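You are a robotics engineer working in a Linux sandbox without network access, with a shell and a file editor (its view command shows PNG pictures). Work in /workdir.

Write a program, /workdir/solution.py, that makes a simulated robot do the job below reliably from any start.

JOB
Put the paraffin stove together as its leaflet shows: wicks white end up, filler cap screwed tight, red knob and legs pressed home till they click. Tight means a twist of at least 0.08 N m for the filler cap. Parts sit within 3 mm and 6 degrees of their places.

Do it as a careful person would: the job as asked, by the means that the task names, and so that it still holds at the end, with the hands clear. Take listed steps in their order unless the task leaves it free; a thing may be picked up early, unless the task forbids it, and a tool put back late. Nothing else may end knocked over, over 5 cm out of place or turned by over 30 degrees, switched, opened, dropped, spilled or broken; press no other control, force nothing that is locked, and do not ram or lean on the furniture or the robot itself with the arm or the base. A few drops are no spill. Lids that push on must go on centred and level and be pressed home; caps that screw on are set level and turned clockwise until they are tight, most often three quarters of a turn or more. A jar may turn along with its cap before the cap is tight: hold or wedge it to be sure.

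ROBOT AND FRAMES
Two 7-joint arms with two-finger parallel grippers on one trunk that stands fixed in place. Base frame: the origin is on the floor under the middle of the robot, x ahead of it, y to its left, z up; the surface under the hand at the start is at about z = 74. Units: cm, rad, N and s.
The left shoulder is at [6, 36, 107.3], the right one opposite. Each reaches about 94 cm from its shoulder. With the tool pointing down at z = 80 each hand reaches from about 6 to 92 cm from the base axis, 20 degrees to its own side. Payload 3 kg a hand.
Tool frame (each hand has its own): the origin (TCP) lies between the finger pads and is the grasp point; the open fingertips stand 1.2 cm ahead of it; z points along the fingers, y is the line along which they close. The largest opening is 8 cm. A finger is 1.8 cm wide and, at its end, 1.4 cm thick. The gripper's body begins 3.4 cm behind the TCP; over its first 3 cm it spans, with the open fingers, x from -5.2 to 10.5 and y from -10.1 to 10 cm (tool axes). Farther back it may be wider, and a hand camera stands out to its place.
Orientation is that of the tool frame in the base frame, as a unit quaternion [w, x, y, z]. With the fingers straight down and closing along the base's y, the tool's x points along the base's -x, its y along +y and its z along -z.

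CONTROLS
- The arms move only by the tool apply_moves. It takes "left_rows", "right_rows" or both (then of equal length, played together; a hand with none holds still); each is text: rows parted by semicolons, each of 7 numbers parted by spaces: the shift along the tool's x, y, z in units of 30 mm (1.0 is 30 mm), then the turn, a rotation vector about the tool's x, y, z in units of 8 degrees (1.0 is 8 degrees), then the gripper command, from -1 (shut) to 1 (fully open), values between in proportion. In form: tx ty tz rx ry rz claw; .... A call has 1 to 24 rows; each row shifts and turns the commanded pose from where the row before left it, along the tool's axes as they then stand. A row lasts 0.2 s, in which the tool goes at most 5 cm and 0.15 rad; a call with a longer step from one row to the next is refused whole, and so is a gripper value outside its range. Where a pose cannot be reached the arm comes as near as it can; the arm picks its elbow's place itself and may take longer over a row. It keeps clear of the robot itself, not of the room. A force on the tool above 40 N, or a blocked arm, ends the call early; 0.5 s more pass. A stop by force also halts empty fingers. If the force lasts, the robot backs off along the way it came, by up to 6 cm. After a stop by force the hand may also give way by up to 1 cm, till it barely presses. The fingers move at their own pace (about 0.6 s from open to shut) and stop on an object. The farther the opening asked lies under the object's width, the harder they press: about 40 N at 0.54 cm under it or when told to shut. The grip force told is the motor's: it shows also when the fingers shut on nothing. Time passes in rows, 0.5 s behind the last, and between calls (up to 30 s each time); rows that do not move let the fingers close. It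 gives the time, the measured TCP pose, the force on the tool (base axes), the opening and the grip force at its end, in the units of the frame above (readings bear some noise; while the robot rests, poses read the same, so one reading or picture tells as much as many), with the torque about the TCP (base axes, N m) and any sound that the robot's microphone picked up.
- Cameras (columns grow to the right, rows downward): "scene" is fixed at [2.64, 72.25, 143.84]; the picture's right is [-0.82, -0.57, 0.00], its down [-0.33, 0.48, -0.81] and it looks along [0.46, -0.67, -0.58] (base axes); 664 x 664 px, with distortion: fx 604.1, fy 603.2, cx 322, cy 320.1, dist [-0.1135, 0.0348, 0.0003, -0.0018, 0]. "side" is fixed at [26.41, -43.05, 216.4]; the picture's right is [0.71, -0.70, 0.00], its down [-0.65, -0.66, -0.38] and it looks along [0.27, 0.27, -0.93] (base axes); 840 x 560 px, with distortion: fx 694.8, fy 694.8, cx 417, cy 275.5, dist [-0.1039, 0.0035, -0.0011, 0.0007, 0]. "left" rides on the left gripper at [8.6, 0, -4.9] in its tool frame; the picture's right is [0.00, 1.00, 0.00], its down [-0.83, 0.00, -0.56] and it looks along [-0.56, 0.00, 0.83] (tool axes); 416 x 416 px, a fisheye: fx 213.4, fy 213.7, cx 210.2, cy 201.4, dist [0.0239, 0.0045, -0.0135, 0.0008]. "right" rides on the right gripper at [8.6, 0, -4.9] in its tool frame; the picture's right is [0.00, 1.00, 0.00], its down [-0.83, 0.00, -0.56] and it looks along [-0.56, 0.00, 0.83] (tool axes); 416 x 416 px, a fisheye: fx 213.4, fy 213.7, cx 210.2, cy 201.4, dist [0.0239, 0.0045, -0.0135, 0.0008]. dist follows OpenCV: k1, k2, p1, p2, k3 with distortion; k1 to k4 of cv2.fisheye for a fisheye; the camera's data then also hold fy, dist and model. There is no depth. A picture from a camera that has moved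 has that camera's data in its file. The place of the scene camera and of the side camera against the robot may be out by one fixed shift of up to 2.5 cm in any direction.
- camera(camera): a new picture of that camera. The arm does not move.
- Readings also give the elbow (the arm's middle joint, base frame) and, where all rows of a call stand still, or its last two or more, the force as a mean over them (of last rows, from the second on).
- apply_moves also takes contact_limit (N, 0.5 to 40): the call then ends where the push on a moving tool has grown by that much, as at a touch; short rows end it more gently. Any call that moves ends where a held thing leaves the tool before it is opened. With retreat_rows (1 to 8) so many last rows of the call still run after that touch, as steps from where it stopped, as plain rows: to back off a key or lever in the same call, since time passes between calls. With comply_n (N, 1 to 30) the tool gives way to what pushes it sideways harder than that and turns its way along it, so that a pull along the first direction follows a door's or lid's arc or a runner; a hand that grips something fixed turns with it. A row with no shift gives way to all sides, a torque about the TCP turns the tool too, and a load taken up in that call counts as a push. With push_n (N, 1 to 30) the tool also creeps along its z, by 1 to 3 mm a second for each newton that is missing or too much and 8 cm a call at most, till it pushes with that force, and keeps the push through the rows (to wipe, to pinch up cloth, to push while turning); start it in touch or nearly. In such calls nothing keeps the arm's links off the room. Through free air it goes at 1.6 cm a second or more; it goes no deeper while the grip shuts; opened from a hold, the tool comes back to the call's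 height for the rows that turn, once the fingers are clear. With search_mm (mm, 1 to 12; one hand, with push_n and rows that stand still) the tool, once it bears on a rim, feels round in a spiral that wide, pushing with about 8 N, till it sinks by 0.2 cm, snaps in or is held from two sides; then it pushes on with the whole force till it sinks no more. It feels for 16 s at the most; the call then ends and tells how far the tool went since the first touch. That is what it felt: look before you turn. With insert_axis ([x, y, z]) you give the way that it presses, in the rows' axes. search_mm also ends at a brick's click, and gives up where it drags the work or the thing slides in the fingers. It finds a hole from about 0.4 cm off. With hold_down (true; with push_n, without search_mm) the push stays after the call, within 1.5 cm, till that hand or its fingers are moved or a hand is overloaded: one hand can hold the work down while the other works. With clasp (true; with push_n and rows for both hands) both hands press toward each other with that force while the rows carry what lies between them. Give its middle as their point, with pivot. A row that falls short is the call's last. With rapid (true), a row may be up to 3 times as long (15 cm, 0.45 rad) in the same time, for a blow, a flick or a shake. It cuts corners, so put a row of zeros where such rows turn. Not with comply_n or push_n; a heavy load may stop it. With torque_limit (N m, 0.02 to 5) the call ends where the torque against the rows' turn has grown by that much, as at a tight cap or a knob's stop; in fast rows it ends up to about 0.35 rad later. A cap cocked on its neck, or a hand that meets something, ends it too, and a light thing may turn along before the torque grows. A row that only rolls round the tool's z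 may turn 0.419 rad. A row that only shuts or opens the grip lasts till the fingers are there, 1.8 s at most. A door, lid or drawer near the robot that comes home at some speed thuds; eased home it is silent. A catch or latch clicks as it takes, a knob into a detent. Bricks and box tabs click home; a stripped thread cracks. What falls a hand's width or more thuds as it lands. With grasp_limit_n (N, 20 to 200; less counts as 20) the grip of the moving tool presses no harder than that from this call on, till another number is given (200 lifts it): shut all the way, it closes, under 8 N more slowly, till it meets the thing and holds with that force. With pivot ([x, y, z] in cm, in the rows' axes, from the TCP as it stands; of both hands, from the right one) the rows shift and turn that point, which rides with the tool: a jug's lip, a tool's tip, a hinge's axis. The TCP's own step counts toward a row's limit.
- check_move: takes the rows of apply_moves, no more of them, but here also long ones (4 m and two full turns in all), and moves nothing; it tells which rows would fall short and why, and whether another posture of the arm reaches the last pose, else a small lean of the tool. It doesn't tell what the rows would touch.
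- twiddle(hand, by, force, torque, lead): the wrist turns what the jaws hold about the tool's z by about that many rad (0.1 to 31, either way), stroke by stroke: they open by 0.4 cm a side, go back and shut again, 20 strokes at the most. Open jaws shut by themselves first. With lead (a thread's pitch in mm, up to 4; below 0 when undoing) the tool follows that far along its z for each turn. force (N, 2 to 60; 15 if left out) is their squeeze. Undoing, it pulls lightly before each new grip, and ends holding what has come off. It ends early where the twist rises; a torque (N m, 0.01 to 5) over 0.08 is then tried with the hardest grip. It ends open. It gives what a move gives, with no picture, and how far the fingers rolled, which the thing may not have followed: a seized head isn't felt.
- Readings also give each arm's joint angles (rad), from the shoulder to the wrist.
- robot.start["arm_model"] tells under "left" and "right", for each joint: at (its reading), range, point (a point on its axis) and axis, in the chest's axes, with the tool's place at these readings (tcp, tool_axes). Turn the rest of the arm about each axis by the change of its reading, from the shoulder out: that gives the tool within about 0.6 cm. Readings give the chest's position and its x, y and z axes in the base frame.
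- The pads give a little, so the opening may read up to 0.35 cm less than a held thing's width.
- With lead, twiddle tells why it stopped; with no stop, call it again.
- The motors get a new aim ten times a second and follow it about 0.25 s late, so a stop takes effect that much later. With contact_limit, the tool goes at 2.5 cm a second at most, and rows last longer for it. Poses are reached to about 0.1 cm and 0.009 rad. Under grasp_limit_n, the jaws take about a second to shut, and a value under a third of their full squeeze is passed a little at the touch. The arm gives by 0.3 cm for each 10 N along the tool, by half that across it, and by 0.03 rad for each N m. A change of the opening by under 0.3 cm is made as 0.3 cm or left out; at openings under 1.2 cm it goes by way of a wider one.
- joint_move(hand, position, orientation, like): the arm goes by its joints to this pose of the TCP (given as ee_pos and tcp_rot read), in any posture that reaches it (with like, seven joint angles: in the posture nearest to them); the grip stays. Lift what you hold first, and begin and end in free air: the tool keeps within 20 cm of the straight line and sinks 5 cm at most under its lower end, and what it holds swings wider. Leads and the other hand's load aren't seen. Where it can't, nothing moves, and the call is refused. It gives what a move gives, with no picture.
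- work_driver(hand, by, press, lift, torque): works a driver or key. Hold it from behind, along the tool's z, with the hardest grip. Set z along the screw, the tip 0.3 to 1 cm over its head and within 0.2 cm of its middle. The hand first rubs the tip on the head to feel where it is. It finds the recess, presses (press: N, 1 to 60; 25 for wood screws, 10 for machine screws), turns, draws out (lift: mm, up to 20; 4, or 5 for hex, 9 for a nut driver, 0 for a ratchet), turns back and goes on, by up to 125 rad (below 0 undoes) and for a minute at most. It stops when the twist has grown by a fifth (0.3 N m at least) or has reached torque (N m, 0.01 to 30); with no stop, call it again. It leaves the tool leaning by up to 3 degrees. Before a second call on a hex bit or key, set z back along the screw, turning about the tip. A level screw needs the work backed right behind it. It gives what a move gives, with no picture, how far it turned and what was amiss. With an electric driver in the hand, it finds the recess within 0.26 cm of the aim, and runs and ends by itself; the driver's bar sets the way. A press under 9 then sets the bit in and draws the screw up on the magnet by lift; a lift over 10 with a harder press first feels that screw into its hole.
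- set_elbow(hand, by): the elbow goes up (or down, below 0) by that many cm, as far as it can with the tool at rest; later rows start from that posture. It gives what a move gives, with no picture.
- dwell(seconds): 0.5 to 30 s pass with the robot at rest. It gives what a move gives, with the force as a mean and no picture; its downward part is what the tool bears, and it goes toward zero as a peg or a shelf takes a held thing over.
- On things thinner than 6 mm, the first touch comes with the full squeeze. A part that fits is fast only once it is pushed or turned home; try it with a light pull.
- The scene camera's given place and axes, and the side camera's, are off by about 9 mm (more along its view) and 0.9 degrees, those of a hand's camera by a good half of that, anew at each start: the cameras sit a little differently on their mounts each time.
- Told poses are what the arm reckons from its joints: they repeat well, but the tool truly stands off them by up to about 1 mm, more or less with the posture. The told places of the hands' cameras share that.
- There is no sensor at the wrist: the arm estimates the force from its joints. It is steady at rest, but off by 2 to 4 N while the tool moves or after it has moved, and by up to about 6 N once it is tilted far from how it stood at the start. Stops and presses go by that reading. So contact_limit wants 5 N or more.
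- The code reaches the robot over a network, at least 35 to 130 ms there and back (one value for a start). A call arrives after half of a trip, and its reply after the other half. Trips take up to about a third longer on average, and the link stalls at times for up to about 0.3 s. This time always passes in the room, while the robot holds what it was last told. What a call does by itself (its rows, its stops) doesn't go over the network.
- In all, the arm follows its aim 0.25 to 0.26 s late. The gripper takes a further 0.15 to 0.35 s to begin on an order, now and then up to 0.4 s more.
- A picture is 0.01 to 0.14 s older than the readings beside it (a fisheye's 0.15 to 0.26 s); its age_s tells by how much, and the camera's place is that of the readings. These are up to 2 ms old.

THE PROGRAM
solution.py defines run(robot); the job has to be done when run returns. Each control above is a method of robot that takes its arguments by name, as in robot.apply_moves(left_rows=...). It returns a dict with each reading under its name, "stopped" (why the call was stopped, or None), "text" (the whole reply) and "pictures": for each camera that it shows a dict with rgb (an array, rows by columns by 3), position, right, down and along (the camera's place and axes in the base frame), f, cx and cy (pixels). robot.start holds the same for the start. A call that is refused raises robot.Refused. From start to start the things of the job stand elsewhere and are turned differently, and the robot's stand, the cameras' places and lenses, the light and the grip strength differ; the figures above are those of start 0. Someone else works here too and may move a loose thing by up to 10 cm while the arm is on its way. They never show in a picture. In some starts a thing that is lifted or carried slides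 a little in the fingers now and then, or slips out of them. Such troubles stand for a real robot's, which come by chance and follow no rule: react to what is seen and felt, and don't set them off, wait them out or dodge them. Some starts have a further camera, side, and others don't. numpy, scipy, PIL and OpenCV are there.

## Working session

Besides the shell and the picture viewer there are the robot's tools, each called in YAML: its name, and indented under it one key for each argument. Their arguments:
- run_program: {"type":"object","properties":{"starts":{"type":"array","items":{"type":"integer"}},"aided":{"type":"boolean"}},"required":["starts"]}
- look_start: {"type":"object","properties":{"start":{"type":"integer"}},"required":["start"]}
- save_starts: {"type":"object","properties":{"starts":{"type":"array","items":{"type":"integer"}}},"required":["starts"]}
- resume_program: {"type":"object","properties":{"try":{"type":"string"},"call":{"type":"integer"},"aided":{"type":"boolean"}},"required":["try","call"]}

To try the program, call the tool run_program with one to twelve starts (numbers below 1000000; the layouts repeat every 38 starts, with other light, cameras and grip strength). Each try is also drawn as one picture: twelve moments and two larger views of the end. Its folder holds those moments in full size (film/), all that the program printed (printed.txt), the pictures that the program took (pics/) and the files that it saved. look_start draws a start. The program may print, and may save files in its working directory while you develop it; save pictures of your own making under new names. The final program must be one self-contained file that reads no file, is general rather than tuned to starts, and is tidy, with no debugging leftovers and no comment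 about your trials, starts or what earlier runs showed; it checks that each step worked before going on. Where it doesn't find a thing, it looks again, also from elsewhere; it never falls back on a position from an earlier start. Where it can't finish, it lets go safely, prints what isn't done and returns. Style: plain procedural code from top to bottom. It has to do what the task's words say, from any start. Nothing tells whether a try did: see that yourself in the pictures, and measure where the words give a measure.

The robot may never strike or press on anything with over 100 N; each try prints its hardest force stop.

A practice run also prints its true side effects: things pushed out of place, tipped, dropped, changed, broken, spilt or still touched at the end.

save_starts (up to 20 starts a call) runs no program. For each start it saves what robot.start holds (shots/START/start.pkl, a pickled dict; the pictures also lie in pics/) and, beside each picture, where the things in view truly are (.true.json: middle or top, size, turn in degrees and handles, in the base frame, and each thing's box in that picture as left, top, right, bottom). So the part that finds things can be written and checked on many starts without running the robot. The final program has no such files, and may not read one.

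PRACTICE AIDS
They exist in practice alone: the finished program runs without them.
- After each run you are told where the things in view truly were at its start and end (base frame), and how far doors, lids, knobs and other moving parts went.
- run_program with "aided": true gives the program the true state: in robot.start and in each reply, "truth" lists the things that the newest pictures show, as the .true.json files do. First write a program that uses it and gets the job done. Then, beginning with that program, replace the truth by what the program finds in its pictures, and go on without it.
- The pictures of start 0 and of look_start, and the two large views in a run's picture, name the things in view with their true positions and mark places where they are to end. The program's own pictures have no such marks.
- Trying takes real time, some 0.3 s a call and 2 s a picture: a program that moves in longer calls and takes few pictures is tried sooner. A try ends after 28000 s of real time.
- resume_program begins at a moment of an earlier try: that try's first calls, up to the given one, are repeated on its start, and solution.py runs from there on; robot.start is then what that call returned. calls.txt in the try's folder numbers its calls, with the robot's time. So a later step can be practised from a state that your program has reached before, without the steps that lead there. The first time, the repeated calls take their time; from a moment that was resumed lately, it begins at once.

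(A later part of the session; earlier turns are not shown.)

```bash
cd /workdir; cat src/g_room.py src/h_plan.py
```

```text
# ---------------------------------------------------------------- room to move
# A solid is a row of numbers: its foot, its axes, its length, its inner and outer radius and its two half widths.

def solid(pose, length, outer=FAR, inner=-FAR, half=(FAR, FAR)):
    return np.r_[pose[0], pose[1].ravel(), length, inner, outer, half]


def solids_of(name, pose):
    part = PARTS[name]
    if name != 'pan support':
        return [solid(pose, part['height'], part['radius'], part['radius'] - part.get('wall', FAR))]
    pieces = [solid(pose, 1.75, part['radius'], part['radius'] - part['wall'])]
    for k in range(3):
        fin = (k + 0.5) * THIRD
        pieces.append(solid(compose(pose, (9.2 * flat(k * THIRD), EYE)), 1.2, 1.1))
        pieces.append(solid(compose(pose, (6.7 * flat(fin), spun(fin))), part['height'], half=(3.7, 0.2)))
    return pieces


def room(*without):
    """Everything that is known to stand on the table, apart from the loose parts at the given poses."""
    solids = [solid((UP * (TABLE - 30), EYE), 30.0)]
    if 'board' in state:
        solids.append(solid(raised(state['board'], -5.0), 5.0, half=BOARD_HALF))
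        solids.append(solid(compose(state['leaflet'], (0 * UP, turn([0, 0.56, 0]))), 31.0, half=(1.0, 22.0)))
    if 'tank' in state:
        solids += [solid(state['tank'], height, radius) for radius, height in ((12.0, 5.2), (7.8, 7.0), (2.35, 7.7))]
        for places, radius in ((TUBES, 0.8), (SOCKETS, 1.0), ([NECK], 1.1), ([SPINDLE], 0.5)):
            solids += [solid((at_height(on_tank(place), BOARD), EYE), place[2], radius) for place in places]
    for name, point in state['racks']:
        solids.append(solid((point, state['board'][1]), PARTS[name]['rack'][2], half=PARTS[name]['rack'][:2]))
    for item in state['done']:
        solids += solids_of(item[0], home_of(item))
    for name, poses in state['loose'].items():
        solids += [piece for pose in poses if all(pose is not other for other in without) for piece in solids_of(name, pose)]
    return np.array(solids)


def distances(points, solids):
    """How far each point is from the nearest solid."""
    return each_distance(points, solids).min(0)


def each_distance(points, solids):
    u, v, h = np.moveaxis((points - solids[:, None, :3]) @ solids[:, 3:12].reshape(-1, 3, 3), -1, 0)
    length, inner, outer, a, b = solids[:, 12:].T[..., None]
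    r = np.hypot(u, v)
    return np.maximum.reduce([inner - r, r - outer, np.abs(u) - a, np.abs(v) - b, -h, h - length])


def block(*bounds):
    """Points on a box's faces, so close together that no leg fits between them."""
    points = corners(*[np.linspace(low, high, math.ceil((high - low) / 1.3) + 1) for low, high in bounds])
    return points[np.isclose(points[:, :, None], bounds).any((1, 2))]


FINGER = np.array([[x, share * np.interp(z, [-2.3, -0.5], [2.7, 1.4]), z] for x in (-0.9, 0.0, 0.9)
                   for share in (0.0, 0.5, 1.0) for z in (1.2, 0.6, 0.0, -0.5, -1.1, -1.7, -2.3, -2.9)])
BODY = np.vstack([block((-2, 2), (-10.3, 10.3), (-11.1, -3.4)), block((-3.2, 3.2), (-5, 5), (-11.1, -6)),
                  block((-5.25, -3), (-1.6, 1.6), (-8.1, -4.2)), block((7.2, 11), (-1.9, 1.9), (-8.2, -4.6)),
                  block((3.2, 7.1), (-1.3, 1.3), (-9.2, -6.6))])
BALLS = np.array([[0, 0, -12, 4.9], [0, 0, -16, 4.9], [0, 0, -21, 5.5], [0, 6.5, -13, 3.0], [0, -6.5, -13, 3.0]])


def fingers(gap):
    return np.vstack([(FINGER + [0, gap / 2, 0]) * [1, side, 1] for side in (-1, 1)])


def placed(pose, points):
    return pose[0] + points @ pose[1].T


def body_room(hand, pose, solids):
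    """The least distance of the hand's body and the wrist from the solids."""
    balls = np.vstack([placed(pose, BALLS[:, :3]), wrist(hand, pose)])
    least = (distances(balls, solids) - [*BALLS[:, 3], 7.0]).min()
    near = each_distance(placed(pose, BODY[::16]), solids).min(1) < 7.5
    return min(least, distances(placed(pose, BODY), solids[near]).min() if near.any() else 3.0)


def hull_of(name):
    """Points on a part's rims and sides, in its own frame."""
    radius, height = PARTS[name]['radius'], PARTS[name]['height']
    return np.vstack([circle(UP * z, radius, 6 + int(2 * radius))[0] for z in np.linspace(0, height, 4)])


def carried(hand):
    """The fingers and what they hold, as points in the tool's frame."""
    points = fingers(max(state['jaws'][hand], float(read(hand, 'opening'))))
    return np.vstack([points, placed(state['held'][1], hull_of(state['held'][0]))]) if state['held'] else points


def route(hand, start, end, points, solids):
    """The corners of a way up, across and down that keeps clear of the solids."""
    def is_clear(pose):
        below = placed(pose, np.vstack([points, BODY]))[:, 2].min() < CRUISE
        return not below and distances(placed(pose, points), solids).min() > 2.7 and body_room(hand, pose, solids) > 2.0

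    for z in np.arange(CRUISE + 1.5, 125.0, 1.5):
        first, last = (raised(pose, max(0.0, z - pose[0][2])) for pose in (start, end))
        if all(is_clear(pose) for pose in [first] + between(hand, first, last, 2.5, 0.25)):
            break
    return [first, first, last, last, end]


def glide(hand, pose):
    """Goes over everything that is known; on the way down it stops at anything that is not."""
    way = route(hand, tool(hand), pose, carried(hand), room())
    move(hand, *way[:-1], step=3.0 if state['held'] else 4.5)
    if way[-2][0][2] > pose[0][2] + 0.01:
        lower(hand, pose, 1.5, 16)


def is_aloft(pose):
    return pose[0][2] > ALOFT - 1.0


def aloft(hand, pose):
    """A pose high in free air, on the way from the shoulder to the given one."""
    p = at_height(shoulder(hand) + 45.0 * flat(bearing(pose[0] - shoulder(hand))), ALOFT)
    return pose if is_aloft(pose) else (p, upright(yaw_and_lean(hand, pose)[0]))


def wound_up(hand):
    return abs(read(hand, 'joint angles')[2]) > 1.1


def unwind(hand, pose):
    """Goes by the joints to a pose aloft and ends with the elbow upright."""
    way, yaw = bearing(pose[0] - shoulder(hand)), yaw_and_lean(hand, pose)[0]
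    call('joint_move', hand=hand, position=list(pose[0]), orientation=list(np.roll(Rotation.from_matrix(pose[1]).as_quat(), 1)),
         like=[-SIDE[hand] * way, -0.2, 0.0, 2.1, 0.0, 1.4, SIDE[hand] * (yaw - way)])
    note('unwind', read(hand, 'joint angles'), tool(hand)[0], state['held'] and state['held'][0], state['reading']['stopped'])
    if state['reading']['stopped']:
        raise Trouble(state['reading']['stopped'])


def go(hand, pose):
    """Goes to a pose; long ways are made by the joints, since straight ones wind the arm up."""
    if is_aloft(pose) or is_aloft(tool(hand)) or wound_up(hand):
        if not is_aloft(tool(hand)):
            glide(hand, aloft(hand, tool(hand)))
        try_to(unwind, hand, aloft(hand, pose))
    if misses(hand, pose) > 0.15:
        glide(hand, pose)


def park(hand):
    """Brings the hand well away from the work, or high up if the other one needs the room before its shoulder."""
    x, y, z = (33.0, 30.0, 150.0) if hand in state['held high'] else (32.0, 56.0, ALOFT + 2.0)
    rest = vec(x, y * SIDE[hand], z), DOWN
    if misses(hand, rest) > 3.0:
        go(hand, rest)


def use(hand):
    """Takes the other hand out of the way and makes this one ready."""
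    park(OTHER[hand])
    state['hand'] = hand
    if wound_up(hand):
        go(hand, aloft(hand, tool(hand)))


def nearer_hand(point):
    return min(SIDE, key=lambda hand: norm(point - shoulder(hand)))


def view(hand, pose):
    """Takes a picture from the pose, or from the nearest one that is free and in reach."""
    solids = room()
    for _ in range(60):
        inward = unit(at_height(shoulder(hand) - pose[0], 0.0))
        if not 23.0 < stretch(hand, pose) < 69.0:
            pose = pose[0] + inward * np.sign(stretch(hand, pose) - 46.0), pose[1]
        elif min(distances(placed(pose, carried(hand)), solids).min(), body_room(hand, pose, solids)) < 2.5:
            pose = raised(pose, 1.0)
    use(hand)
    go(hand, pose)
    return look(hand)


# ---------------------------------------------------------------- choosing a grip
# A grip is the tool's pose in the frame of the part; the tool may lean about the line along which the fingers close.

def grip_of(beside, height, lean, back, roll=0.0):
    R = DOWN @ turn([0.0, lean, 0.0]) @ spun(roll)
    return vec(*beside, height) - back * R[:, 2], R


def shallowness(name, height, lying):
    """A cost for grips that take in less of a part than the best one does, or in which a lying leg would sag."""
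    short = abs(height - (7.0 if lying and name == 'leg' else PARTS[name]['grips'][0]))
    return short + 4.0 * short ** 2 * (name in SQUAT)


def grips_for(name, source, target):
    """The ways to hold a part, as (cost, beside, height, lean, back, roll), the cheapest first."""
    part = PARTS[name]
    lying = [tilt_of(pose) > 1.0 for pose in (source, target)]
    heights, backs = part['grips'], (0.0, 0.25, 0.5, 0.8) if any(lying) or name in SQUAT else (0.0,)
    if any(lying) and name in RACKED:
        heights, backs = part['level_grips'], (0.0, 0.5, 0.9, 1.1, 1.2, 1.3, 1.4, 1.5, 1.6, 1.68)
    besides = [(0, 0), (0.45, 0), (-0.45, 0)] if name in SQUAT and not any(lying) else part.get('beside', [(0, 0)])
    if all(lying):
        heights = [part['height'] / 2 + shift for shift in ((0.0, -1.3, 1.0) if name in RACKED else (0.0,))]
        leans = [(2.0 * abs(lean), math.pi / 2 + lean) for lean in (0.0, -0.3, 0.3, -0.6, 0.6)]
    elif any(lying):
        leans = [(0.0, lean) for lean in (0.8, 0.95, 1.1, 1.3)] + [(0.0, 0.6)] * lying[1]
    else:
        leans = [(2.0 * lean, lean) for lean in [0.0, 0.15, 0.3, 0.5] + [0.7, 0.9] * (name in RACKED)]
    aside = [0.5 * bool(j) if name in SQUAT else 0.1 * j for j in range(len(besides))]
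    grips = {(cost + extra + shallowness(name, height + back, any(lying)), beside, height, sign * lean, back, 0.0)
             for cost, lean in leans for sign in (-1, 1) for height in heights
             for extra, beside in zip(aside, besides) for back in backs if (back - 1.2) * abs(math.tan(lean)) <= 0.5}
    if all(lying) and name in SQUAT:
        grips |= {(2.0 + back / 2, (0, 0), heights[0], math.pi / 2, back, math.pi / 2) for back in (0.4, 0.8, 1.2, 1.6, 1.9)}
    return sorted(grips)


def pose_cost(hand, pose, gap, solids, own):
    """How awkward a pose is; the fingers, open by gap, have to get there from above past the part's own solids."""
    if pose[1][2, 2] > -0.22 or abs(pose[1][2, 1]) > 0.65 or not 21.5 < stretch(hand, pose) < 71.3:
        return math.inf
    twist = abs(yaw_and_lean(hand, pose)[0] - easy_yaw(hand, pose[0]))
    if twist > 2.5 or bend(hand, pose) < -0.3:
        return math.inf
    tips = distances(placed(raised(pose, 0.35), fingers(gap)), solids).min() if gap else 1.0
    lowest = distances(placed(pose, fingers(gap)), solids).min() if tips < 0.6 else 0.2
    inside = placed(pose, corners((-0.8, 0.8), np.linspace(-0.5, 0.5, 9) * (gap or 0.0), (0.9,)))
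    if lowest < 0.03 or gap and ((distances(inside, solids) < 0.03) & (distances(inside, own) > 0.05)).any():
        return math.inf
    if gap and distances(np.vstack([placed(raised(pose, 0.7 * k), fingers(gap)) for k in range(1, 5)]), own).min() < 0.15:
        return math.inf
    body, near_part = body_room(hand, pose, solids), body_room(hand, pose, own)
    if body < 0.4 or near_part < 0.25:
        return math.inf
    return (0.25 * max(0.0, abs(stretch(hand, pose) - 46.5) - 20.5) + 2.0 * max(0.0, 0.4 - bend(hand, pose)) + 0.1 * twist ** 2
            + 0.4 * angle(-UP, pose[1][:, 2]) + 3.0 * max(0.0, 0.6 - tips) + 1.5 * max(0.0, 1.5 - body)
            + max(0.0, 0.8 - near_part) + 15.0 * max(0.0, 0.15 - lowest))


def tried_before(pose):
    """A cost for poses like those that have led to trouble with this part."""
    return sum(max(0.0, 1.5 - 2.0 * norm(turn_of(R.T @ pose[1]))) for p, R in state['tried'] if norm(p - pose[0]) < 2.0)


def ways_to_hold(hand, name, pose, grip, gap, solids, sweeps=(0.0,)):
    """The three best turns of a grip about the part's axis, as (cost, pose of the tool)."""
    own = np.array(solids_of(name, pose))
    spins = (np.arange(3) + 0.5) * THIRD if name == 'pan support' else np.arange(36) * math.pi / 18
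    if name == 'pan support' and grip[0][0] < 0:
        spins = spins + math.pi
    ways = []
    for spin in spins:
        poses = [compose((pose[0], pose[1] @ spun(spin - sweep)), grip) for sweep in sweeps]
        ways.append((max(pose_cost(hand, each, gap, solids, own) for each in poses) + tried_before(poses[0]), poses[0]))
    return sorted((way for way in ways if way[0] < math.inf), key=lambda way: way[0])[:3]


def open_gap(name):
    return min(8.0, PARTS[name]['width'] + (3.0 if 'wall' in PARTS[name] else 1.7 if name != 'inner sleeve' else 3.0))


def ways_home(hand, name, home, grip, solids):
    """The walls of the sleeves leave no more room between them than the fingers take."""
    return ways_to_hold(hand, name, home, grip, None if 'wall' in PARTS[name] else PARTS[name]['width'] + 1.0, solids)


def ways_down(hand, name, target, beside, height, lean, back, roll, solids):
    """A squat part may be let go a little short of its resting pose, since it tips the rest of the way."""
    lying = tilt_of(target) > 1.0
    plumb = math.copysign(lying * math.pi / 2, lean)
    for left in (0.0, 0.15, 0.3) + (0.45, 0.62) * (not lying) if name in SQUAT else (0.0,):
        grip = grip_of(beside, height, lean + np.clip(plumb - lean, -left, left), back, roll)
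        rest = raised(target, PARTS[name]['radius'] * math.sin(left))
        ways = ways_to_hold(hand, name, rest, grip, PARTS[name]['width'] + 1.0, solids)
        if ways or left >= abs(plumb - lean):
            return [(cost + 2.0 * left, pose) for cost, pose in ways]
    return []


def plans(name, source, target, final, known=None):
    """Ways to take a part from one pose to another, as (cost, hand, grip, pick pose, put pose), the best first.

    known keeps the ways of picking it up from one call to the next.
    """
    solids, found, known = room(source), [], {} if known is None else known
    if tilt_of(source) > 2.4:
        source, target = flipped(name, source), flipped(name, target)
    for cost, *hold in grips_for(name, source, target):
        grip = grip_of(*hold)
        if len(found) > 12 and cost > min(plan[0] for plan in found):
            break
        for hand in SIDE:
            if (hand, *hold) not in known:
                known[(hand, *hold)] = ways_to_hold(hand, name, source, grip, open_gap(name), solids)
            picks = known[(hand, *hold)]
            if picks:
                puts = ways_home(hand, name, target, grip, solids) if final else ways_down(hand, name, target, *hold, solids)
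                found += [(cost + a + b + 0.01 * norm(pick[0] - shoulder(hand)), hand, grip, pick, put)
                          for a, pick in picks for b, put in puts]
    return sorted(found, key=lambda plan: plan[0])


def way_home(hand, item):
    """The tool's pose for the seat, with the part held as it is."""
    name, inside = state['held']
    grip = inverse(inside)
    if name == 'pan support':
        grip = compose((0 * UP, spun(-bearing(grip[0]))), grip)
    for _, put in ways_home(hand, name, home_of(item), grip, room()):
        if in_reach(hand, [raised(put, PARTS[name]['hover']), put]):
            return put
    raise Trouble('the %s cannot reach its place as it is held' % name)


def hover_over(name, source, pick):
    """The pose over the grip at which the fingers are clear of the part."""
    top = placed(source, hull_of(name))[:, 2].max()
    return raised(pick, top + 2.0 - placed(pick, fingers(open_gap(name)))[:, 2].min())


def workable(name, source, found, hover):
    """The first of the plans whose whole way the arm can go."""
    for plan in found[:40]:
        _, hand, grip, pick, put = plan
        over, load = hover_over(name, source, pick), placed(inverse(grip), hull_of(name))
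        way = route(hand, pick, raised(put, hover), np.vstack([fingers(PARTS[name]['width']), load]), room(source))
        if norm((pick[0] - shoulder(OTHER[hand]))[:2]) < 32.0:
            state['held high'].add(OTHER[hand])
        use(hand)
        if is_aloft(tool(hand)) and norm(tool(hand)[0] - aloft(hand, pick)[0]) > 5.0:
            go(hand, aloft(hand, pick))
        if in_reach(hand, [raised(over, max(0.0, CRUISE + 3.0 - over[0][2])), pick, *way[1::2], put]):
            return plan
    return None


def free_spots(name, source):
    """Free places on the board that both hands can get at, the best first."""
    part = PARTS[name]
    size = part['radius'] if name in SQUAT or tilt_of(source) < 1.0 else math.hypot(part['radius'], part['height'] / 2)
    xs, ys = (np.arange(size + 2.0 - half, half - size - 2.0, 1.5) for half in BOARD_HALF)
    points = placed(state['board'], corners(xs, ys, (1.0,)))
    space = distances(points, room(source)[2:]) - size
    far = np.max([np.linalg.norm(points - shoulder(hand), axis=1) for hand in SIDE], 0)
    scores = np.minimum(space, 6.0) - 0.3 * np.maximum(far, 70.0) - 0.02 * np.linalg.norm(points - source[0], axis=1)
    spots = []
    for k in np.argsort(-scores):
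        if space[k] > 1.2 and len(spots) < 12 and all(norm(points[k] - spot) > 6.0 for spot in spots):
            spots.append(points[k])
    return [at_height(spot, BOARD) for spot in spots]


def leads_on(item, target, spots):
    """Tells whether a part that rests at the target can be taken to the stove or, if squat and lying, stood up."""
    name, known = item[0], {}
    if name in SQUAT and tilt_of(target) > 1.0:
        return any(plans(name, target, (spot, EYE), False, known) for spot in spots[:4])
    return any(plan[0] < 9.0 for plan in plans(name, target, home_of(item), True))


def plan_rest(item, source):
    """A plan that sets the part down on the board, on its way to the stove, and its pose there."""
    name, spots, known = item[0], free_spots(item[0], source), {}
    standing = [[(spot, EYE)] for spot in spots]
    lying = [[lying_pose(name, spot, k * math.pi / 6) for k in range(12)] for spot in spots]
    if tilt_of(source) > 2.4:
        choices = lying + [[flipped(name, (spot, EYE))] for spot in spots if norm(spot - source[0]) > 8.0]
    elif tilt_of(source) > 1.0 or name in RACKED:
        choices = standing * (name in SQUAT) + lying
    else:
        choices = standing
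    for targets in choices:
        options = [(plans(name, source, target, False, known), target) for target in targets]
        for found, target in sorted((option for option in options if option[0]), key=lambda option: option[0][0][0]):
            plan = (tilt_of(source) > 2.4 or leads_on(item, target, spots)) and workable(name, source, found, 3.0)
            if plan:
                return [(plan, target)]
    return []
```

```bash
cd /workdir; cat src/i_look.py
```

```text
# ---------------------------------------------------------------- looking round

def eye_pose(eye, yaw, lean):
    R = upright(yaw) @ turn([0.0, lean, 0.0])
    return eye - R @ LENS, R


def sweep(hand, middle, round_):
    """Pictures of one side of the table; every round takes them from other places."""
    shift = 5.0 * flat(2.4 * round_) * (round_ > 0)
    views = [(-16, 16, 0.0), (-12, 42, 0.0), (2, 54, -1.1), (6, 28, 0.0), (-4, 16, 0.9)]
    return [view(hand, eye_pose(vec(middle[0] + x, middle[1] + y * SIDE[hand], 106.0) + shift, yaw * SIDE[hand], 0.3))
            for x, y, yaw in views]


def fit_tank(shots, mount=False):
    """Finds the tank anew, wherever it stands; tells whether it was seen."""
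    middle, _ = tank_middle(shots)
    guess = at_height(middle, BOARD), spun(tank_yaw(shots, middle))
    screens = [(at_height(middle, foot[2]), *rest) for foot, *rest in screens_but(None)[1:]] if state['done'] else []
    pose, quality = fit(shots, tank_outline, guess, [2, 2, 0.02, 1e-3, 1e-3, 0.1], (16, 12, 8, 6, 4, 3, 2, 2, 2),
                        screens, mount=mount)
    note('tank', pose[0], round(bearing(pose[1][:, 0]), 3), round(quality, 2))
    if quality > 0.4:
        state['tank'] = pose
    return quality > 0.4


def calibrate(hand, middle):
    """Looks at the tank from five sides, to learn where it stands and how the camera sits on the hand."""
    side = SIDE[hand]
    views = [(0.0, 6, 13, 0.0), (-1.2 * side, 5, 9, 0.0), (0.0, 0, 9, 0.4), (side, 5, 9, 0.0), (0.0, 3, 7, 0.0)]
    for round_ in range(4):
        state['mount'][hand] = np.zeros(6)
        shots = [view(hand, view_pose(at_height(middle, BOARD + 7.0), yaw + 0.15 * round_, ahead, above, (0.0, lean)))
                 for yaw, ahead, above, lean in views]
        if (fit_tank(shots, mount=True) and norm((state['tank'][0] - middle)[:2]) < 5.0
                and all(fit([shot], tank_outline, state['tank'], [1e-3] * 6, (2,))[1] > 0.45 for shot in shots)):
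            state['balance'][hand] = white_balance(shots, state['tank'][0])
            return
        middle = tank_middle(shots + sweep(hand, middle, round_))[0]
    raise Trouble('the tank was not found')


def take_stock(shots, name, middle, reach, doubt=1.0):
    """Replaces what is known of the parts of one kind round a middle by what the pictures show."""
    others = [pose for pose in state['loose'][name] if (np.abs(middle_of(name, pose) - middle)[:2] > reach).any()]
    found = candidates(shots, name, middle, reach)
    note('stock', name, *['%s t%.2f q%.2f s%.2f;' % (pose[0].round(2).tolist(), tilt_of(pose), q, s) for pose, q, s in found[max(0, missing(name) - 1):missing(name) + 1]])
    seen = [pose for pose, quality, _ in found if quality > doubt * PARTS[name]['sure']
            and all(norm(pose[0] - other[0]) > 2.0 for other in others)][:missing(name)]
    state['loose'][name] = (seen + others)[:missing(name)]
    for pose in seen if name in RACKED else ():
        holes = [hole for kind, hole in state['racks'] if kind == name]
        is_new = len(holes) < len(PARTS[name]['places']) and all(norm((pose[0] - hole)[:2]) > 2.0 for hole in holes)
        if is_new and tilt_of(pose) < 0.1 and past_edge(pose[0])[0] < -1.0:
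            state['racks'].append((name, at_height(pose[0], BOARD)))
    return seen


def survey():
    """Looks over the whole table; a part that it does not show is still looked for where it was."""
    shots = sweep('right', state['tank'][0], state['surveys']) + sweep('left', state['tank'][0], state['surveys'])
    state['surveys'] += 1
    if not refit_tank(shots):
        fit_tank(shots)
    if 'board' not in state:
        state['board'] = find_board(shots)
        state['leaflet'] = find_leaflet(shots)
    for name in filter(missing, PARTS):
        before = state['loose'][name]
        seen = take_stock(shots, name, state['board'][0], np.add(BOARD_HALF, 17.0), 0.9 if name in RACKED else 0.55)
        unseen = [pose for pose in before if all(norm(pose[0] - other[0]) > 2.0 for other in seen)]
        state['loose'][name] = (seen + unseen)[:missing(name)]


def round_tank(hand, middle, distance, round_):
    """Pictures of the tank from three sides."""
    yaws = easy_yaw(hand, middle) + 0.2 * round_ + vec(-1.9, 0.0, 1.9)
    return [view(hand, eye_pose(at_height(middle, 101.0) - distance * flat(yaw), yaw, 0.0)) for yaw in yaws]


def fallen_on_stove(shots, name):
    """The pose and quality of the likeliest part of one kind that lies on the stove or leans against it."""
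    part, middle, solids = PARTS[name], state['tank'][0], room(*state['loose'][name])
    points = grid(middle, [12.0 + part['height']] * 2)
    cloud = cloud_of(shots, name, points, True, BOARD + 11.0 + part['height'], solids, screens_but(name))
    groups = rods_in(cloud, part['radius'], part['rod']) if name in RACKED else lumps_in(cloud, part['radius'], part['height'])
    found = [(None, 0.0)]
    for guesses in groups:
        pose, quality = max((fit_part(shots, name, guess, FREE, (12, 8, 6, 4, 3, 2, 2)) for guess in guesses), key=lambda result: result[1])
        hull = placed(pose, hull_of(name))
        note('NOTE on stove', name, len(cloud), middle_of(name, pose), round(math.degrees(tilt_of(pose))), round(quality, 2), round(distances(hull, solids).min(), 2), round(distances(middle_of(name, pose)[None], solids)[0], 2))
        if (distances(middle_of(name, pose)[None], solids)[0] > 0.4 * part['radius'] and distances(hull, solids).min() < 1.0
                and np.linalg.norm((hull - middle)[:, :2], axis=1).min() < 12.5):
            found.append((pose, quality))
    return max(found, key=lambda result: result[1])


def search_stove(name):
    """Looks all round the stove for a part that has fallen on it."""
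    middle = state['tank'][0]
    shots = [shot for round_ in (-3, 0, 3) for shot in round_tank(nearer_hand(middle), middle, 15.0, round_)]
    refit_tank(shots)
    pose, quality = fallen_on_stove(shots, name)
    if quality > PARTS[name]['sure']:
        others = [other for other in state['loose'][name] if norm(middle_of(name, other) - middle_of(name, pose)) > 3.0]
        state['loose'][name] = ([pose] + others)[:missing(name)]


def end_roughness(shot, name, pose, z):
    """How uneven an end of a lying part looks, and how squarely the camera sees it."""
    radius = PARTS[name]['radius']
    disc = placed(pose, np.vstack([circle(UP * z, share * radius, 16)[0] for share in (0.1, 0.3, 0.5, 0.7)]))
    pixels = project(shot, disc)
    square = unit(camera(shot)[0] - disc.mean(0)) @ pose[1][:, 2] * (1 if z else -1)
    light = np.log(sample(shot['rgb'], pixels).sum(1) + 20.0)
    return float(light.std()), max(0.0, square - 0.2) * (sample(shot['clear'], pixels).min() > 0.9)


def closed_end_up(hand, name, pose):
    """A lying part's pose with z towards its closed end, which is plain where the open one is not."""
    middle, axis, height = middle_of(name, pose), pose[1][:, 2], PARTS[name]['height']
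    vote = 0.0
    for sign in (-1, 1):
        yaw = easy_yaw(hand, middle) + np.clip(wrap(bearing(-sign * axis) - easy_yaw(hand, middle)), -2.4, 2.4)
        shot = view(hand, view_pose(middle + sign * axis * height / 2, yaw, 0.0, 4.0))
        for z in (0.0, height):
            roughness, weight = end_roughness(shot, name, pose, z)
            note('end', sign, z, round(roughness, 3), round(weight, 2))
            vote += weight * math.log(roughness / 0.08 + 0.1) * (-1 if z else 1)
    return pose if vote > 0 else flipped(name, pose)


def look_closely(name, pose):
    """Looks at a part from three sides; returns its pose if it is there."""
    middle = middle_of(name, pose)
    hand = nearer_hand(middle)
    top = at_height(middle, placed(pose, hull_of(name))[:, 2].max())
    shots = [view(hand, view_pose(top, easy_yaw(hand, middle) + yaw, 1.0, 6.0 + 0.6 * PARTS[name]['radius']))
             for yaw in (-1.7, 0.0, 1.7)]
    seen = take_stock(shots, name, middle, (12.0, 12.0))
    near = [k for k, other in enumerate(seen) if norm((middle_of(name, other) - middle)[:2]) < 2.5]
    if not near:
        return None
    pose = seen[near[0]]
    pose = flipped(name, pose) if tilt_of(pose) > 2.4 and name in SQUAT else pose
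    if tilt_of(pose) > 1.0 and name not in RACKED:
        p, R = closed_end_up(hand, name, pose)
        fits = [fit_part(shots, name, (p + slide * R[:, 2], R), LEVEL) for slide in (0.0, -0.6, 0.6)]
        pose = max(fits, key=lambda result: result[1])[0]
    elif name in SQUAT and min(end_roughness(shot, name, pose, PARTS[name]['height'])[0] for shot in shots) > 0.12:
        note('NOTE upside down', [end_roughness(shot, name, pose, PARTS[name]['height'])[0] for shot in shots])
        pose = flipped(name, pose)
    state['loose'][name][near[0]] = pose
    return pose


def locate(name, attempt):
    """The pose of the part to take next: one that leans or is on the stove comes first, one that lies elsewhere last."""
    for _ in range(6):
        known = sorted(state['loose'][name], key=lambda pose: (
            not is_on_stove(pose), 2 * (tilt_of(pose) > 1.0) - has_fallen(name, pose), round(norm(pose[0] - state['tank'][0]))))
        if not known:
            survey()
            continue
        pose = known[attempt // 3 % len(known)]
        if name not in RACKED or attempt or has_fallen(name, pose):
            pose = look_closely(name, pose)
        if pose:
            return pose
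    raise Trouble('no %s was found' % name)
```

```bash
cd /workdir; cat src/j_work.py
```

```text
# ---------------------------------------------------------------- taking a part
# state['held'] is the name of the part in the hand and its pose in the tool's frame, or None.

def is_holding(hand):
    width = state['width']
    return state['jaws'][hand] == 0 and -min(0.35, 0.6 * width) < read(hand, 'opening') - width < 0.18


def grasp(hand, name, by_ends=False):
    state['width'] = PARTS[name]['height' if by_ends else 'width']
    jaws(hand, 0.0)
    note('grip', read(hand, 'opening'))
    if state['reading']['stopped'] or not is_holding(hand):
        raise Trouble('the fingers did not close on the %s' % name)


def check_hold(hand):
    if not is_holding(hand):
        raise Trouble('the %s has slipped out of the fingers' % state['held'][0])


def last_look(hand, name, source, over):
    """Makes sure that the part is still there and corrects its place across the line of sight."""
    middle, solids = middle_of(name, source), room(source)
    poses = [over] + [view_pose(over[0], easy_yaw(hand, middle) + yaw, 0.0, 2.0) for yaw in (0, -0.8, 0.8, -1.6, 1.6, -2.4, 2.4)]
    free = [pose for pose in poses if distances(np.linspace(placed(pose, LENS), middle, 40)[:-3], solids).min() > 0.4]
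    if free and free[0] is not over:
        shot = view(hand, free[0])
    else:
        go(hand, over)
        shot = look(hand)
    seen, quality = fit([shot], outline_at(name, source), source, [1.0, 1.0, 0.01, 1e-3, 1e-3, 1e-3],
                        (8, 6, 4, 3, 2, 2), screens_but(name))
    note('pick', name, seen[0], 'shift', seen[0] - source[0], round(quality, 2))
    if quality < 0.8 * PARTS[name]['sure'] or norm(seen[0] - source[0]) > 0.9:
        raise Trouble('the %s is not where it was' % name)
    across = unit(np.cross(UP, middle - shot['eye']))
    return source[0] + across * ((seen[0] - source[0]) @ across), source[1]


def pick(hand, name, source, pose):
    inside = compose(inverse(pose), source)
    use(hand)
    jaws(hand, open_gap(name))
    seen = last_look(hand, name, source, hover_over(name, source, pose))
    pose = compose(seen, inverse(inside))
    state['tried'].append(pose)
    if norm(tool(hand)[0] - hover_over(name, seen, pose)[0]) > 1.0:
        go(hand, hover_over(name, seen, pose))
    move(hand, hover_over(name, seen, pose))
    for height in (1.0, 0.0):
        lower(hand, raised(pose, height), 0.5, 12)
    grasp(hand, name, abs(inside[1][1, 2]) > 0.7)
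    state['loose'][name] = [other for other in state['loose'][name] if other is not source]
    state['held'], state['taken from'] = (name, inside), seen


def in_hand(shot):
    """A picture with its camera's place, and what can hide the held part, given in the tool's frame."""
    p, R = inverse(shot['tool'])
    screens = [(p + R @ foot, R @ axis, *size) for foot, axis, *size in screens_but(None)]
    return {**shot, 'eye': p + R @ shot['eye'], 'axes': R @ shot['axes'], 'screens': screens}


def past_held(shot):
    """A picture with the held part masked out."""
    clear = shot['clear'].copy()
    if state['held'] and state['held'][0] != 'pan support':
        name, inside = state['held']
        pixels = project(shot, placed(compose(shot['tool'], inside), hull_of(name)))
        cv2.fillConvexPoly(clear, cv2.convexHull(pixels.astype(np.int32)), 0)
    return {**shot, 'clear': cv2.erode(clear, np.ones((5, 5), np.uint8))}


def refit_held(hand, shots, knocked=False):
    """Corrects the held part's pose in the hand: it may have slid along its axis and, if it lay or was knocked, have turned."""
    name, inside = state['held']
    check_hold(hand)
    slack = [0.3, 0.05, 0.3, 0.08, 0.08, 0.08] if 'wall' in PARTS[name] else [0.1, 0.02, 0.1, 0.003, 0.03, 0.003]
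    if name == 'leg' and not knocked and not has_fallen(name, state['taken from']):
        slack[4] = 0.002
    guesses = [(inside[0] - slide * inside[1][:, 2], inside[1]) for slide in (0.0, -0.5, 0.5, 1.0, 1.5, 2.0)]
    tips = UP * (name in RACKED and tilt_of(state['taken from']) > 1.0)
    for sag in (-0.24, -0.16, -0.08, 0.08, 0.16, 0.24) if tips.any() else ():
        guesses.append(compose((tips, turn([0.0, sag, 0.0])), (inside[0] - tips, inside[1])))
    shots = [in_hand(shot) for shot in shots]
    fits = [fit(shots, outline_of(name, True), guess, slack, (8, 6, 4, 3, 2, 2), about=(tips, EYE)) for guess in guesses]
    pose, quality = max(fits, key=lambda result: result[1] + 0.12 * (result is fits[0]))
    change = compose(pose, inverse(inside))
    note('held', change[0], turn_of(change[1]), round(quality, 2))
    if quality > 0.7 * PARTS[name]['sure']:
        state['held'] = name, pose


def let_go(hand):
    """Opens the fingers a little and lifts them off."""
    if state['jaws'][hand] == 0:
        jaws(hand, read(hand, 'opening') + 1.0)
    state['held'] = None
    move(hand, raised(tool(hand), 5.0), step=0.8)


def press(hand, force, rows, **options):
    """Pushes straight down with the given force."""
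    stopped = play(hand, still(rows), push_n=force, insert_axis=list(-tool(hand)[1][2]), **options)['stopped']
    if stopped and 'search_mm' not in options:
        raise Trouble(stopped)


def ease(hand, force):
    """Takes back what the arm has given under a push."""
    play(hand, rows_through(hand, [raised(tool(hand), 0.028 * force)], 0.3) + still(1))


def put_down(hand, pose, resting):
    """Sets the held part down off the stove, where it is expected to come to rest."""
    name = state['held'][0]
    go(hand, raised(pose, 3.0))
    check_hold(hand)
    touch(hand, raised(pose, 1.0), 0.5, 8)
    touch(hand, raised(pose, -0.5), 0.2, 5)
    if any(norm(resting[0] - hole) < 1.0 for _, hole in state['racks']) and height_over(hand, pose) > 0.7:
        press(hand, 8, 4, search_mm=5)
        if height_over(hand, pose) > PARTS[name]['rack'][2] - 0.3:
            raise Trouble('the %s does not go back into its rack' % name)
    note('down', tool(hand)[0] - pose[0])
    let_go(hand)
    state['loose'][name].append(resting)


# ---------------------------------------------------------------- putting a part on the stove

def refit_tank(shots):
    """Corrects the tank's pose as these pictures show it; tells whether they show it near where it was."""
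    p, R = state['tank']
    pose, quality = fit([past_held(shot) for shot in shots], tank_outline, (at_height(p, BOARD), spun(bearing(R[:, 0]))),
                        [0.5, 0.5, 0.05, 1e-4, 1e-4, 0.02], (8, 6, 4, 3, 2, 2), screens_but(None)[1:])
    note('tank', pose[0], 'shift', pose[0] - p, round(bearing(pose[1][:, 0]) - bearing(R[:, 0]), 4), round(quality, 2))
    if quality > 0.4:
        state['tank'] = pose
    return quality > 0.4


def find_tank_again(hand):
    for round_ in range(3):
        middle = tank_middle([past_held(shot) for shot in round_tank(hand, state['tank'][0], 22.0, round_)])[0]
        if fit_tank([past_held(shot) for shot in round_tank(hand, middle, 13.0, round_)]):
            return
    raise Trouble('the tank was not found again')


def overview_pose(hand, item, over):
    """A second place from which the camera sees the seat past the held part."""
    name = item[0]
    yaw, easy = yaw_and_lean(hand, over)[0], easy_yaw(hand, over[0])
    if name == 'leg' and angle(-UP, over[1][:, 2]) > 0.6:
        return raised(over, 8.0)
    if name == 'leg':
        yaws = [easy + wrap(bearing(state['tank'][0] - seat_of(item)) + by - easy) for by in (-0.6, 0.0, 0.6)]
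        yaw = max(yaws, key=lambda other: min(abs(other - yaw), 0.8) - 9.0 * (abs(other - easy) > 2.5))
        return at_height(seat_of(item), over[0][2]), upright(yaw)
    ahead = 7.0 + PARTS[name]['radius'] * ('wall' in PARTS[name])
    return view_pose(at_height(state['tank'][0], over[0][2]), yaw, ahead, 4.0)


def aim(item, R):
    """The tool's pose, turned about as R is, that sets the held part upright on its seat."""
    foot, axes = state['held'][1]
    R = swing(R @ axes[:, 2], UP) @ R
    if item[0] == 'pan support':
        R = spun(wrap(3 * (bearing(home_of(item)[1][:, 0]) - bearing(R @ axes[:, 0]))) / 3) @ R
    return seat_of(item) - R @ foot, R


def line_up(hand, item, put, knocked):
    """Brings the held part over its seat, by what the camera shows of both; returns the tool's pose for the seat."""
    hover = PARTS[item[0]]['hover']
    for _ in range(3):
        shots = [view(hand, overview_pose(hand, item, raised(put, hover)))]
        if has_fallen(item[0], state['taken from']):
            refit_held(hand, shots)
            put = aim(item, put[1])
        go(hand, raised(put, hover))
        shots.append(look(hand))
        refit_held(hand, shots, knocked)
        if refit_tank(shots):
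            put = aim(item, put[1])
            move(hand, raised(put, hover))
            return put
        find_tank_again(hand)
        put = way_home(hand, item)
    raise Trouble('the tank cannot be made out')


def insert(hand, item, put, aside):
    """Lowers the held part into its guide, feeling round for it if need be; tells whether it has gone in.

    A leg may hang lower in the fingers than it seems to, and then only its click tells.
    """
    part, is_leg = PARTS[item[0]], item[0] == 'leg'
    depth = part['entry'] - part['seat']
    put = put[0] + aside * unit(at_height(put[1][:, 0], 0.0)), put[1]
    if not touch(hand, raised(put, depth + 1.2), 0.5, 8) and not touch(hand, raised(put, depth + 0.5), 0.3, 8):
        spy('over', item[0], hand)
        touch(hand, raised(put, -0.4), 0.2, 5)
    note('touch', tool(hand)[0] - put[0])
    if height_over(hand, put) > depth + (2.8 if is_leg else 0.6):
        return False
    for force, options in [(9, {}), (9, {'search_mm': 4})] + [(22, {})] * is_leg:
        if height_over(hand, put) > part['caught'] and 'snap' not in state['heard']:
            press(hand, force, 6, **options)
            note('search', options, tool(hand)[0] - put[0], brief())
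    return height_over(hand, put) <= part['caught'] or 'snap' in state['heard']


def click_home(hand, item):
    """Presses until the part clicks; where no click is heard, a light pull tells whether it is fast."""
    for force in (16, 22, 28):
        if 'snap' not in state['heard']:
            press(hand, force, 6)
            note('press', force, tool(hand)[0], state['heard'].split())
    press(hand, 14, 3)
    ease(hand, 14)
    if 'snap' not in state['heard']:
        pressed = tool(hand)
        if not touch(hand, raised(pressed, 0.6), 0.1, 7):
            raise Trouble('the %s did not click' % item[0])
        move(hand, pressed, step=0.2)
    state['fast'].add(item)


def collar_rise(shots, foot):
    """How far the upper end of a wick's brass lies above where it would with the wick at this foot; FAR for no wick."""
    heights, profile = np.arange(2.0, 6.0, 0.1), 0.0
    for shot in shots:
        front = foot + 0.4 * unit(at_height(camera(shot)[0] - foot, 0.0))
        profile = profile + sample(tint(shot, 'brass'), project(shot, front + np.outer(heights, UP))) / len(shots)
    fall = profile[:-4] - profile[4:]
    return heights[2 + np.argmax(fall)] - 3.55 if fall.max() > 0.22 else FAR


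def over_seat(item, yaw):
    return view_pose(seat_of(item) + UP * PARTS[item[0]]['height'], yaw, 1.0, 6.0)


def inspect(hand, item, height):
    """Looks at a seat from several sides. A part that is home counts as done; of one that is only near, the pose is returned."""
    name, part = item[0], PARTS[item[0]]
    yaw, easy = yaw_and_lean(hand, tool(hand))[0], easy_yaw(hand, tool(hand)[0])
    shots = [look(hand)]
    state['done'].add(item)
    for by in (1.3, 2.4, 0.6):
        shots.append(view(hand, over_seat(item, yaw - math.copysign(by, yaw - easy))))
        refit_tank(shots)
        home = raised(home_of(item), height - part['seat'])
        rises = [min(collar_rise(shots, home[0]), 1.5)] if name == 'wick' else [0.0, 0.7, 1.4]
        fits = [fit_part(shots, name, raised(home, z), [0.2, 0.2, 0.3, 0.03, 0.03, 0.03]) for z in rises]
        pose, quality = max(fits, key=lambda result: result[1] - 0.1 * norm(result[0][0] - home[0]))
        off = middle_of(name, pose) - middle_of(name, home)
        note('home', off, round(tilt_of(pose), 3), round(quality, 2), round(rises[0], 2))
        spy('end', name, hand)
        if name in CLICKING:
            sits = item in state['fast']
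        elif name == 'wick':
            sits = abs(rises[0]) < 0.3
        else:
            sits = quality > 0.42 and np.abs(off).max() < 0.4 and tilt_of(pose) < 0.08
        if sits:
            return None
    state['done'].remove(item)
    if part['places'] == [MIDDLE]:
        fits += [fit_part(shots, name, raised(home, z), FREE, (16, 12, 8, 6, 4, 3, 2, 2)) for z in (0.5, 1.5)]
    pose, quality = max(fits, key=lambda result: result[1] - 0.1 * norm(result[0][0] - home[0]))
    note('NOTE stray', pose[0] - home[0], round(tilt_of(pose), 3), [round(q, 2) for _, q in fits])
    return pose if quality > 0.42 else None


def check_home(hand, item, height):
    inspect(hand, item, height)
    if item not in state['done']:
        raise Trouble('the %s does not sit in its place' % item[0])


def look_on_stove(item):
    """A part that has slipped or has not gone home may be on the stove; returns its pose if it has to be taken again."""
    name, hand = item[0], nearer_hand(seat_of(item))
    state['loose'][name] = [pose for pose in state['loose'][name] if not is_on_stove(pose)]
    state['done'].add(item)
    view(hand, over_seat(item, easy_yaw(hand, seat_of(item)) + 1.0))
    pose = inspect(hand, item, PARTS[name]['seat'])
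    if pose:
        state['loose'][name] = [pose] + state['loose'][name][:missing(name) - 1]
    return pose


def put_on(hand, item, put):
    """Sets the held part into its guide; where it does not go in, it is lined up anew and tried a little aside."""
    for attempt, aside in enumerate((0.0, 0.0, 0.5, -0.5)):
        put = line_up(hand, item, put, attempt > 0)
        if insert(hand, item, put, aside):
            return
        move(hand, raised(tool(hand), 3.0), step=0.5)
    raise Trouble('the %s does not go into its place' % item[0])


def screw(hand, pose):
    """Turns the cap stroke by stroke until it is tight; one that binds at once is cocked and is turned back."""
    for _ in range(32):
        reply = call('twiddle', hand=hand, by=STROKE, force=15, torque=0.13, lead=2)
        state['turned'] += float(reply['fingers rolled'])
        if reply['stopped']:
            note('screw', round(state['turned'], 1), reply['stopped'], tool(hand)[0] - pose[0])
        if 'rose to the torque' in str(reply['stopped']):
            if state['turned'] > 4.0:
                state['jaws'][hand] = float(read(hand, 'opening'))
                return
            call('twiddle', hand=hand, by=-state['turned'] - 0.3, force=30, lead=-2)
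            state['turned'] = 0.0
            jaws(hand, open_gap('filler cap'))
        state['jaws'][hand] = float(read(hand, 'opening'))
        move(hand, (at_height(pose[0], tool(hand)[0][2]), pose[1]), contact_limit=15)
    raise Trouble('the filler cap does not get tight')


def tighten(item, attempt):
    """Screws the cap down that sits on the neck."""
    name, solids = item[0], room()
    ways = [(cost + height + 0.5 * (hand != state['hand']), hand, pose) for hand in SIDE for height in (1.8, 2.0, 2.2, 2.5)
            for cost, pose in ways_to_hold(hand, name, home_of(item), grip_of((0, 0), height, 0.0, 0.0), open_gap(name), solids,
                                           (0.0, STROKE / 2, STROKE))]
    if not ways:
        raise Trouble('the filler cap is out of reach')
    _, hand, pose = min(ways, key=lambda way: way[0])
    note('PLAN', ('tighten', 0), hand, 'lean 0', pose[0] - seat_of(item))
    grip = compose(inverse(state['tank']), pose)
    if not refit_tank(round_tank(hand, state['tank'][0], 13.0, attempt)):
        find_tank_again(hand)
    pose = compose(state['tank'], grip)
    state['tried'].append(pose)
    jaws(hand, open_gap(name))
    go(hand, raised(pose, 3.0))
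    lower(hand, pose, 0.5, 12)
    grasp(hand, name)
    screw(hand, pose)
    let_go(hand)
    check_home(hand, item, PARTS[name]['home'])
    state['tight'] = True


def draw_tank_near():
    """Slides the tank a little towards the robot, by a leg socket, if its neck is beyond the reach of both hands."""
    neck = on_tank(NECK)
    hand = nearer_hand(neck + vec(0.0, 3.0, 0.0))
    if min(norm((neck - shoulder(each))[:2]) for each in SIDE) < 79.2:
        return
    way = min(4.5, norm((neck - shoulder(hand))[:2]) - 78.0) * unit(at_height(shoulder(hand) - neck, 0.0))
    socket = max((on_tank(place) for place in SOCKETS), key=lambda point: point @ way)
    yaw = bearing(socket - state['tank'][0])
    pose = at_height(socket, BOARD + 6.8), upright(easy_yaw(hand, socket) + wrap(2 * (yaw - easy_yaw(hand, socket))) / 2)
    use(hand)
    jaws(hand, 3.8)
    go(hand, raised(pose, 3.0))
    lower(hand, pose, 0.4, 12)
    jaws(hand, 0.0)
    note('NOTE socket', read(hand, 'opening'))
    move(hand, (pose[0] + way, pose[1]), step=0.3, contact_limit=25)
    let_go(hand)
    state['tank'] = state['tank'][0] + way, state['tank'][1]
    find_tank_again(hand)


# ---------------------------------------------------------------- the job

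def choose(item, source):
    """A plan for the part, and the pose in which it will rest on the board if it cannot go to the stove at once."""
    name = item[0]
    direct = not (name in SQUAT and tilt_of(source) > 0.1)
    plan = direct and workable(name, source, plans(name, source, home_of(item), True), PARTS[name]['hover'])
    options = [(plan, None)] * bool(plan)
    if not plan or name in SQUAT and plan[0] > 4.0:
        options += plan_rest(item, source)
    if not options:
        raise Trouble('there is no way to take the %s' % name)
    return min(options, key=lambda option: option[0][0] + 1.5 * bool(option[1]))


def bring_on(item, source):
    """Takes a part to its place on the stove or to a rest on the way there."""
    name = item[0]
    plan, resting = choose(item, source)
    tell_plan(item if resting is None else ('rest', resting[0]), source, plan)
    _, hand, _, grip_pose, put = plan
    pick(hand, name, source, grip_pose)
    state['heard'] = ''
    off = source[0] - seat_of(item)
    if name not in CLICKING or norm(off[:2]) > 0.4 or off[2] > PARTS[name]['caught']:
        move(hand, raised(tool(hand), 3.0), step=0.6)
        if resting:
            return put_down(hand, put, resting)
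        put_on(hand, item, put)
    if name in CLICKING:
        click_home(hand, item)
    let_go(hand)
    check_home(hand, item, PARTS[name]['seat'])


def put_back(hand, attempt):
    """Sets the held part down where it came from or, failing that, on a free place as it rested there."""
    name, inside = state['held']
    resting = state['taken from']
    touch(hand, raised(tool(hand), 2.5), 0.5, 16)
    if attempt:
        spot = free_spots(name, resting)[attempt - 1]
        turned = spun(yaw_and_lean(hand, tool(hand))[0] - yaw_and_lean(hand, compose(resting, inverse(inside)))[0])
        resting = lying_pose(name, spot, bearing(turned @ resting[1][:, 2])) if tilt_of(resting) > 1.0 else (spot, turned)
    put_down(hand, compose(resting, inverse(inside)), resting)


def recover():
    """Gets the working hand empty and clear."""
    hand = state['hand']
    for attempt in range(4):
        if state['held'] and is_holding(hand):
            try_to(put_back, hand, attempt)
    if state['held']:
        state['loose'][state['held'][0]].append(state['taken from'])
    try_to(let_go, hand)


def try_to(step, *arguments):
    try:
        step(*arguments)
    except Trouble as trouble:
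        print('Passing over:', trouble)


def insist(step, *arguments, attempts=6):
    """Tries a step until it works; the step is told how often it has failed."""
    for attempt in range(attempts):
        try:
            return step(*arguments, attempt)
        except Trouble as trouble:
            print('Trying again:', trouble)
            note('TROUBLE', arguments, trouble, brief())
            recover()
    raise Trouble('too many tries have failed')


def get_to_know(hand, attempt):
    pictures = state['robot'].start['pictures']
    middle = state['tank'][0] if 'tank' in state else tank_middle([make_shot(each, pictures[each]) for each in SIDE])[0]
    calibrate(hand, middle)


def prepare(attempt):
    survey()
    if any(len(state['loose'][name]) < missing(name) for name in PARTS):
        survey()
    draw_tank_near()


def assemble(item, attempt):
    """Gets one part home; after a failure it first looks where things are now."""
    stray = attempt and look_on_stove(item)
    if attempt and not stray and item not in state['done']:
        survey()
        if 'colour' in PARTS[item[0]]:
            search_stove(item[0])
    for _ in range(6):
        if item in state['done']:
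            state['tried'], state['held high'] = [], set()
            return
        bring_on(item, stray or locate(item[0], attempt))
        stray = None
    raise Trouble('the %s cannot be brought to the stove' % item[0])


def run(robot):
    state.update(robot=robot, reading=robot.start, heard='', hand='left', held=None, done=set(), fast=set(), racks=[], tried=[], tight=False, turned=0.0,
                 surveys=0, loose={name: [] for name in PARTS}, jaws={hand: 8.0 for hand in SIDE}, mount={hand: np.zeros(6) for hand in SIDE},
                 balance={hand: np.ones(3, np.float32) for hand in SIDE})
    state['held high'] = set()
    items = [(name, k) for name in PARTS for k in range(len(PARTS[name]['places']))]
    try:
        if not resume():
            for hand in SIDE:
                insist(get_to_know, hand, attempts=2)
            insist(prepare, attempts=2)
            checkpoint()
        for item in items:
            if item not in state['done']:
                insist(assemble, item, attempts=ATTEMPTS)
                if item[0] == 'filler cap':
                    insist(tighten, item, attempts=3)
                checkpoint()
    except Trouble as trouble:
        print('Stopped:', trouble)
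    for hand in (state['hand'], OTHER[state['hand']]):
        try_to(park, hand)
    undone = [name for name in PARTS if missing(name) or name == 'filler cap' and not state['tight']]
    print('Not done: ' + ', '.join(undone) if undone else 'The stove is put together.')
```

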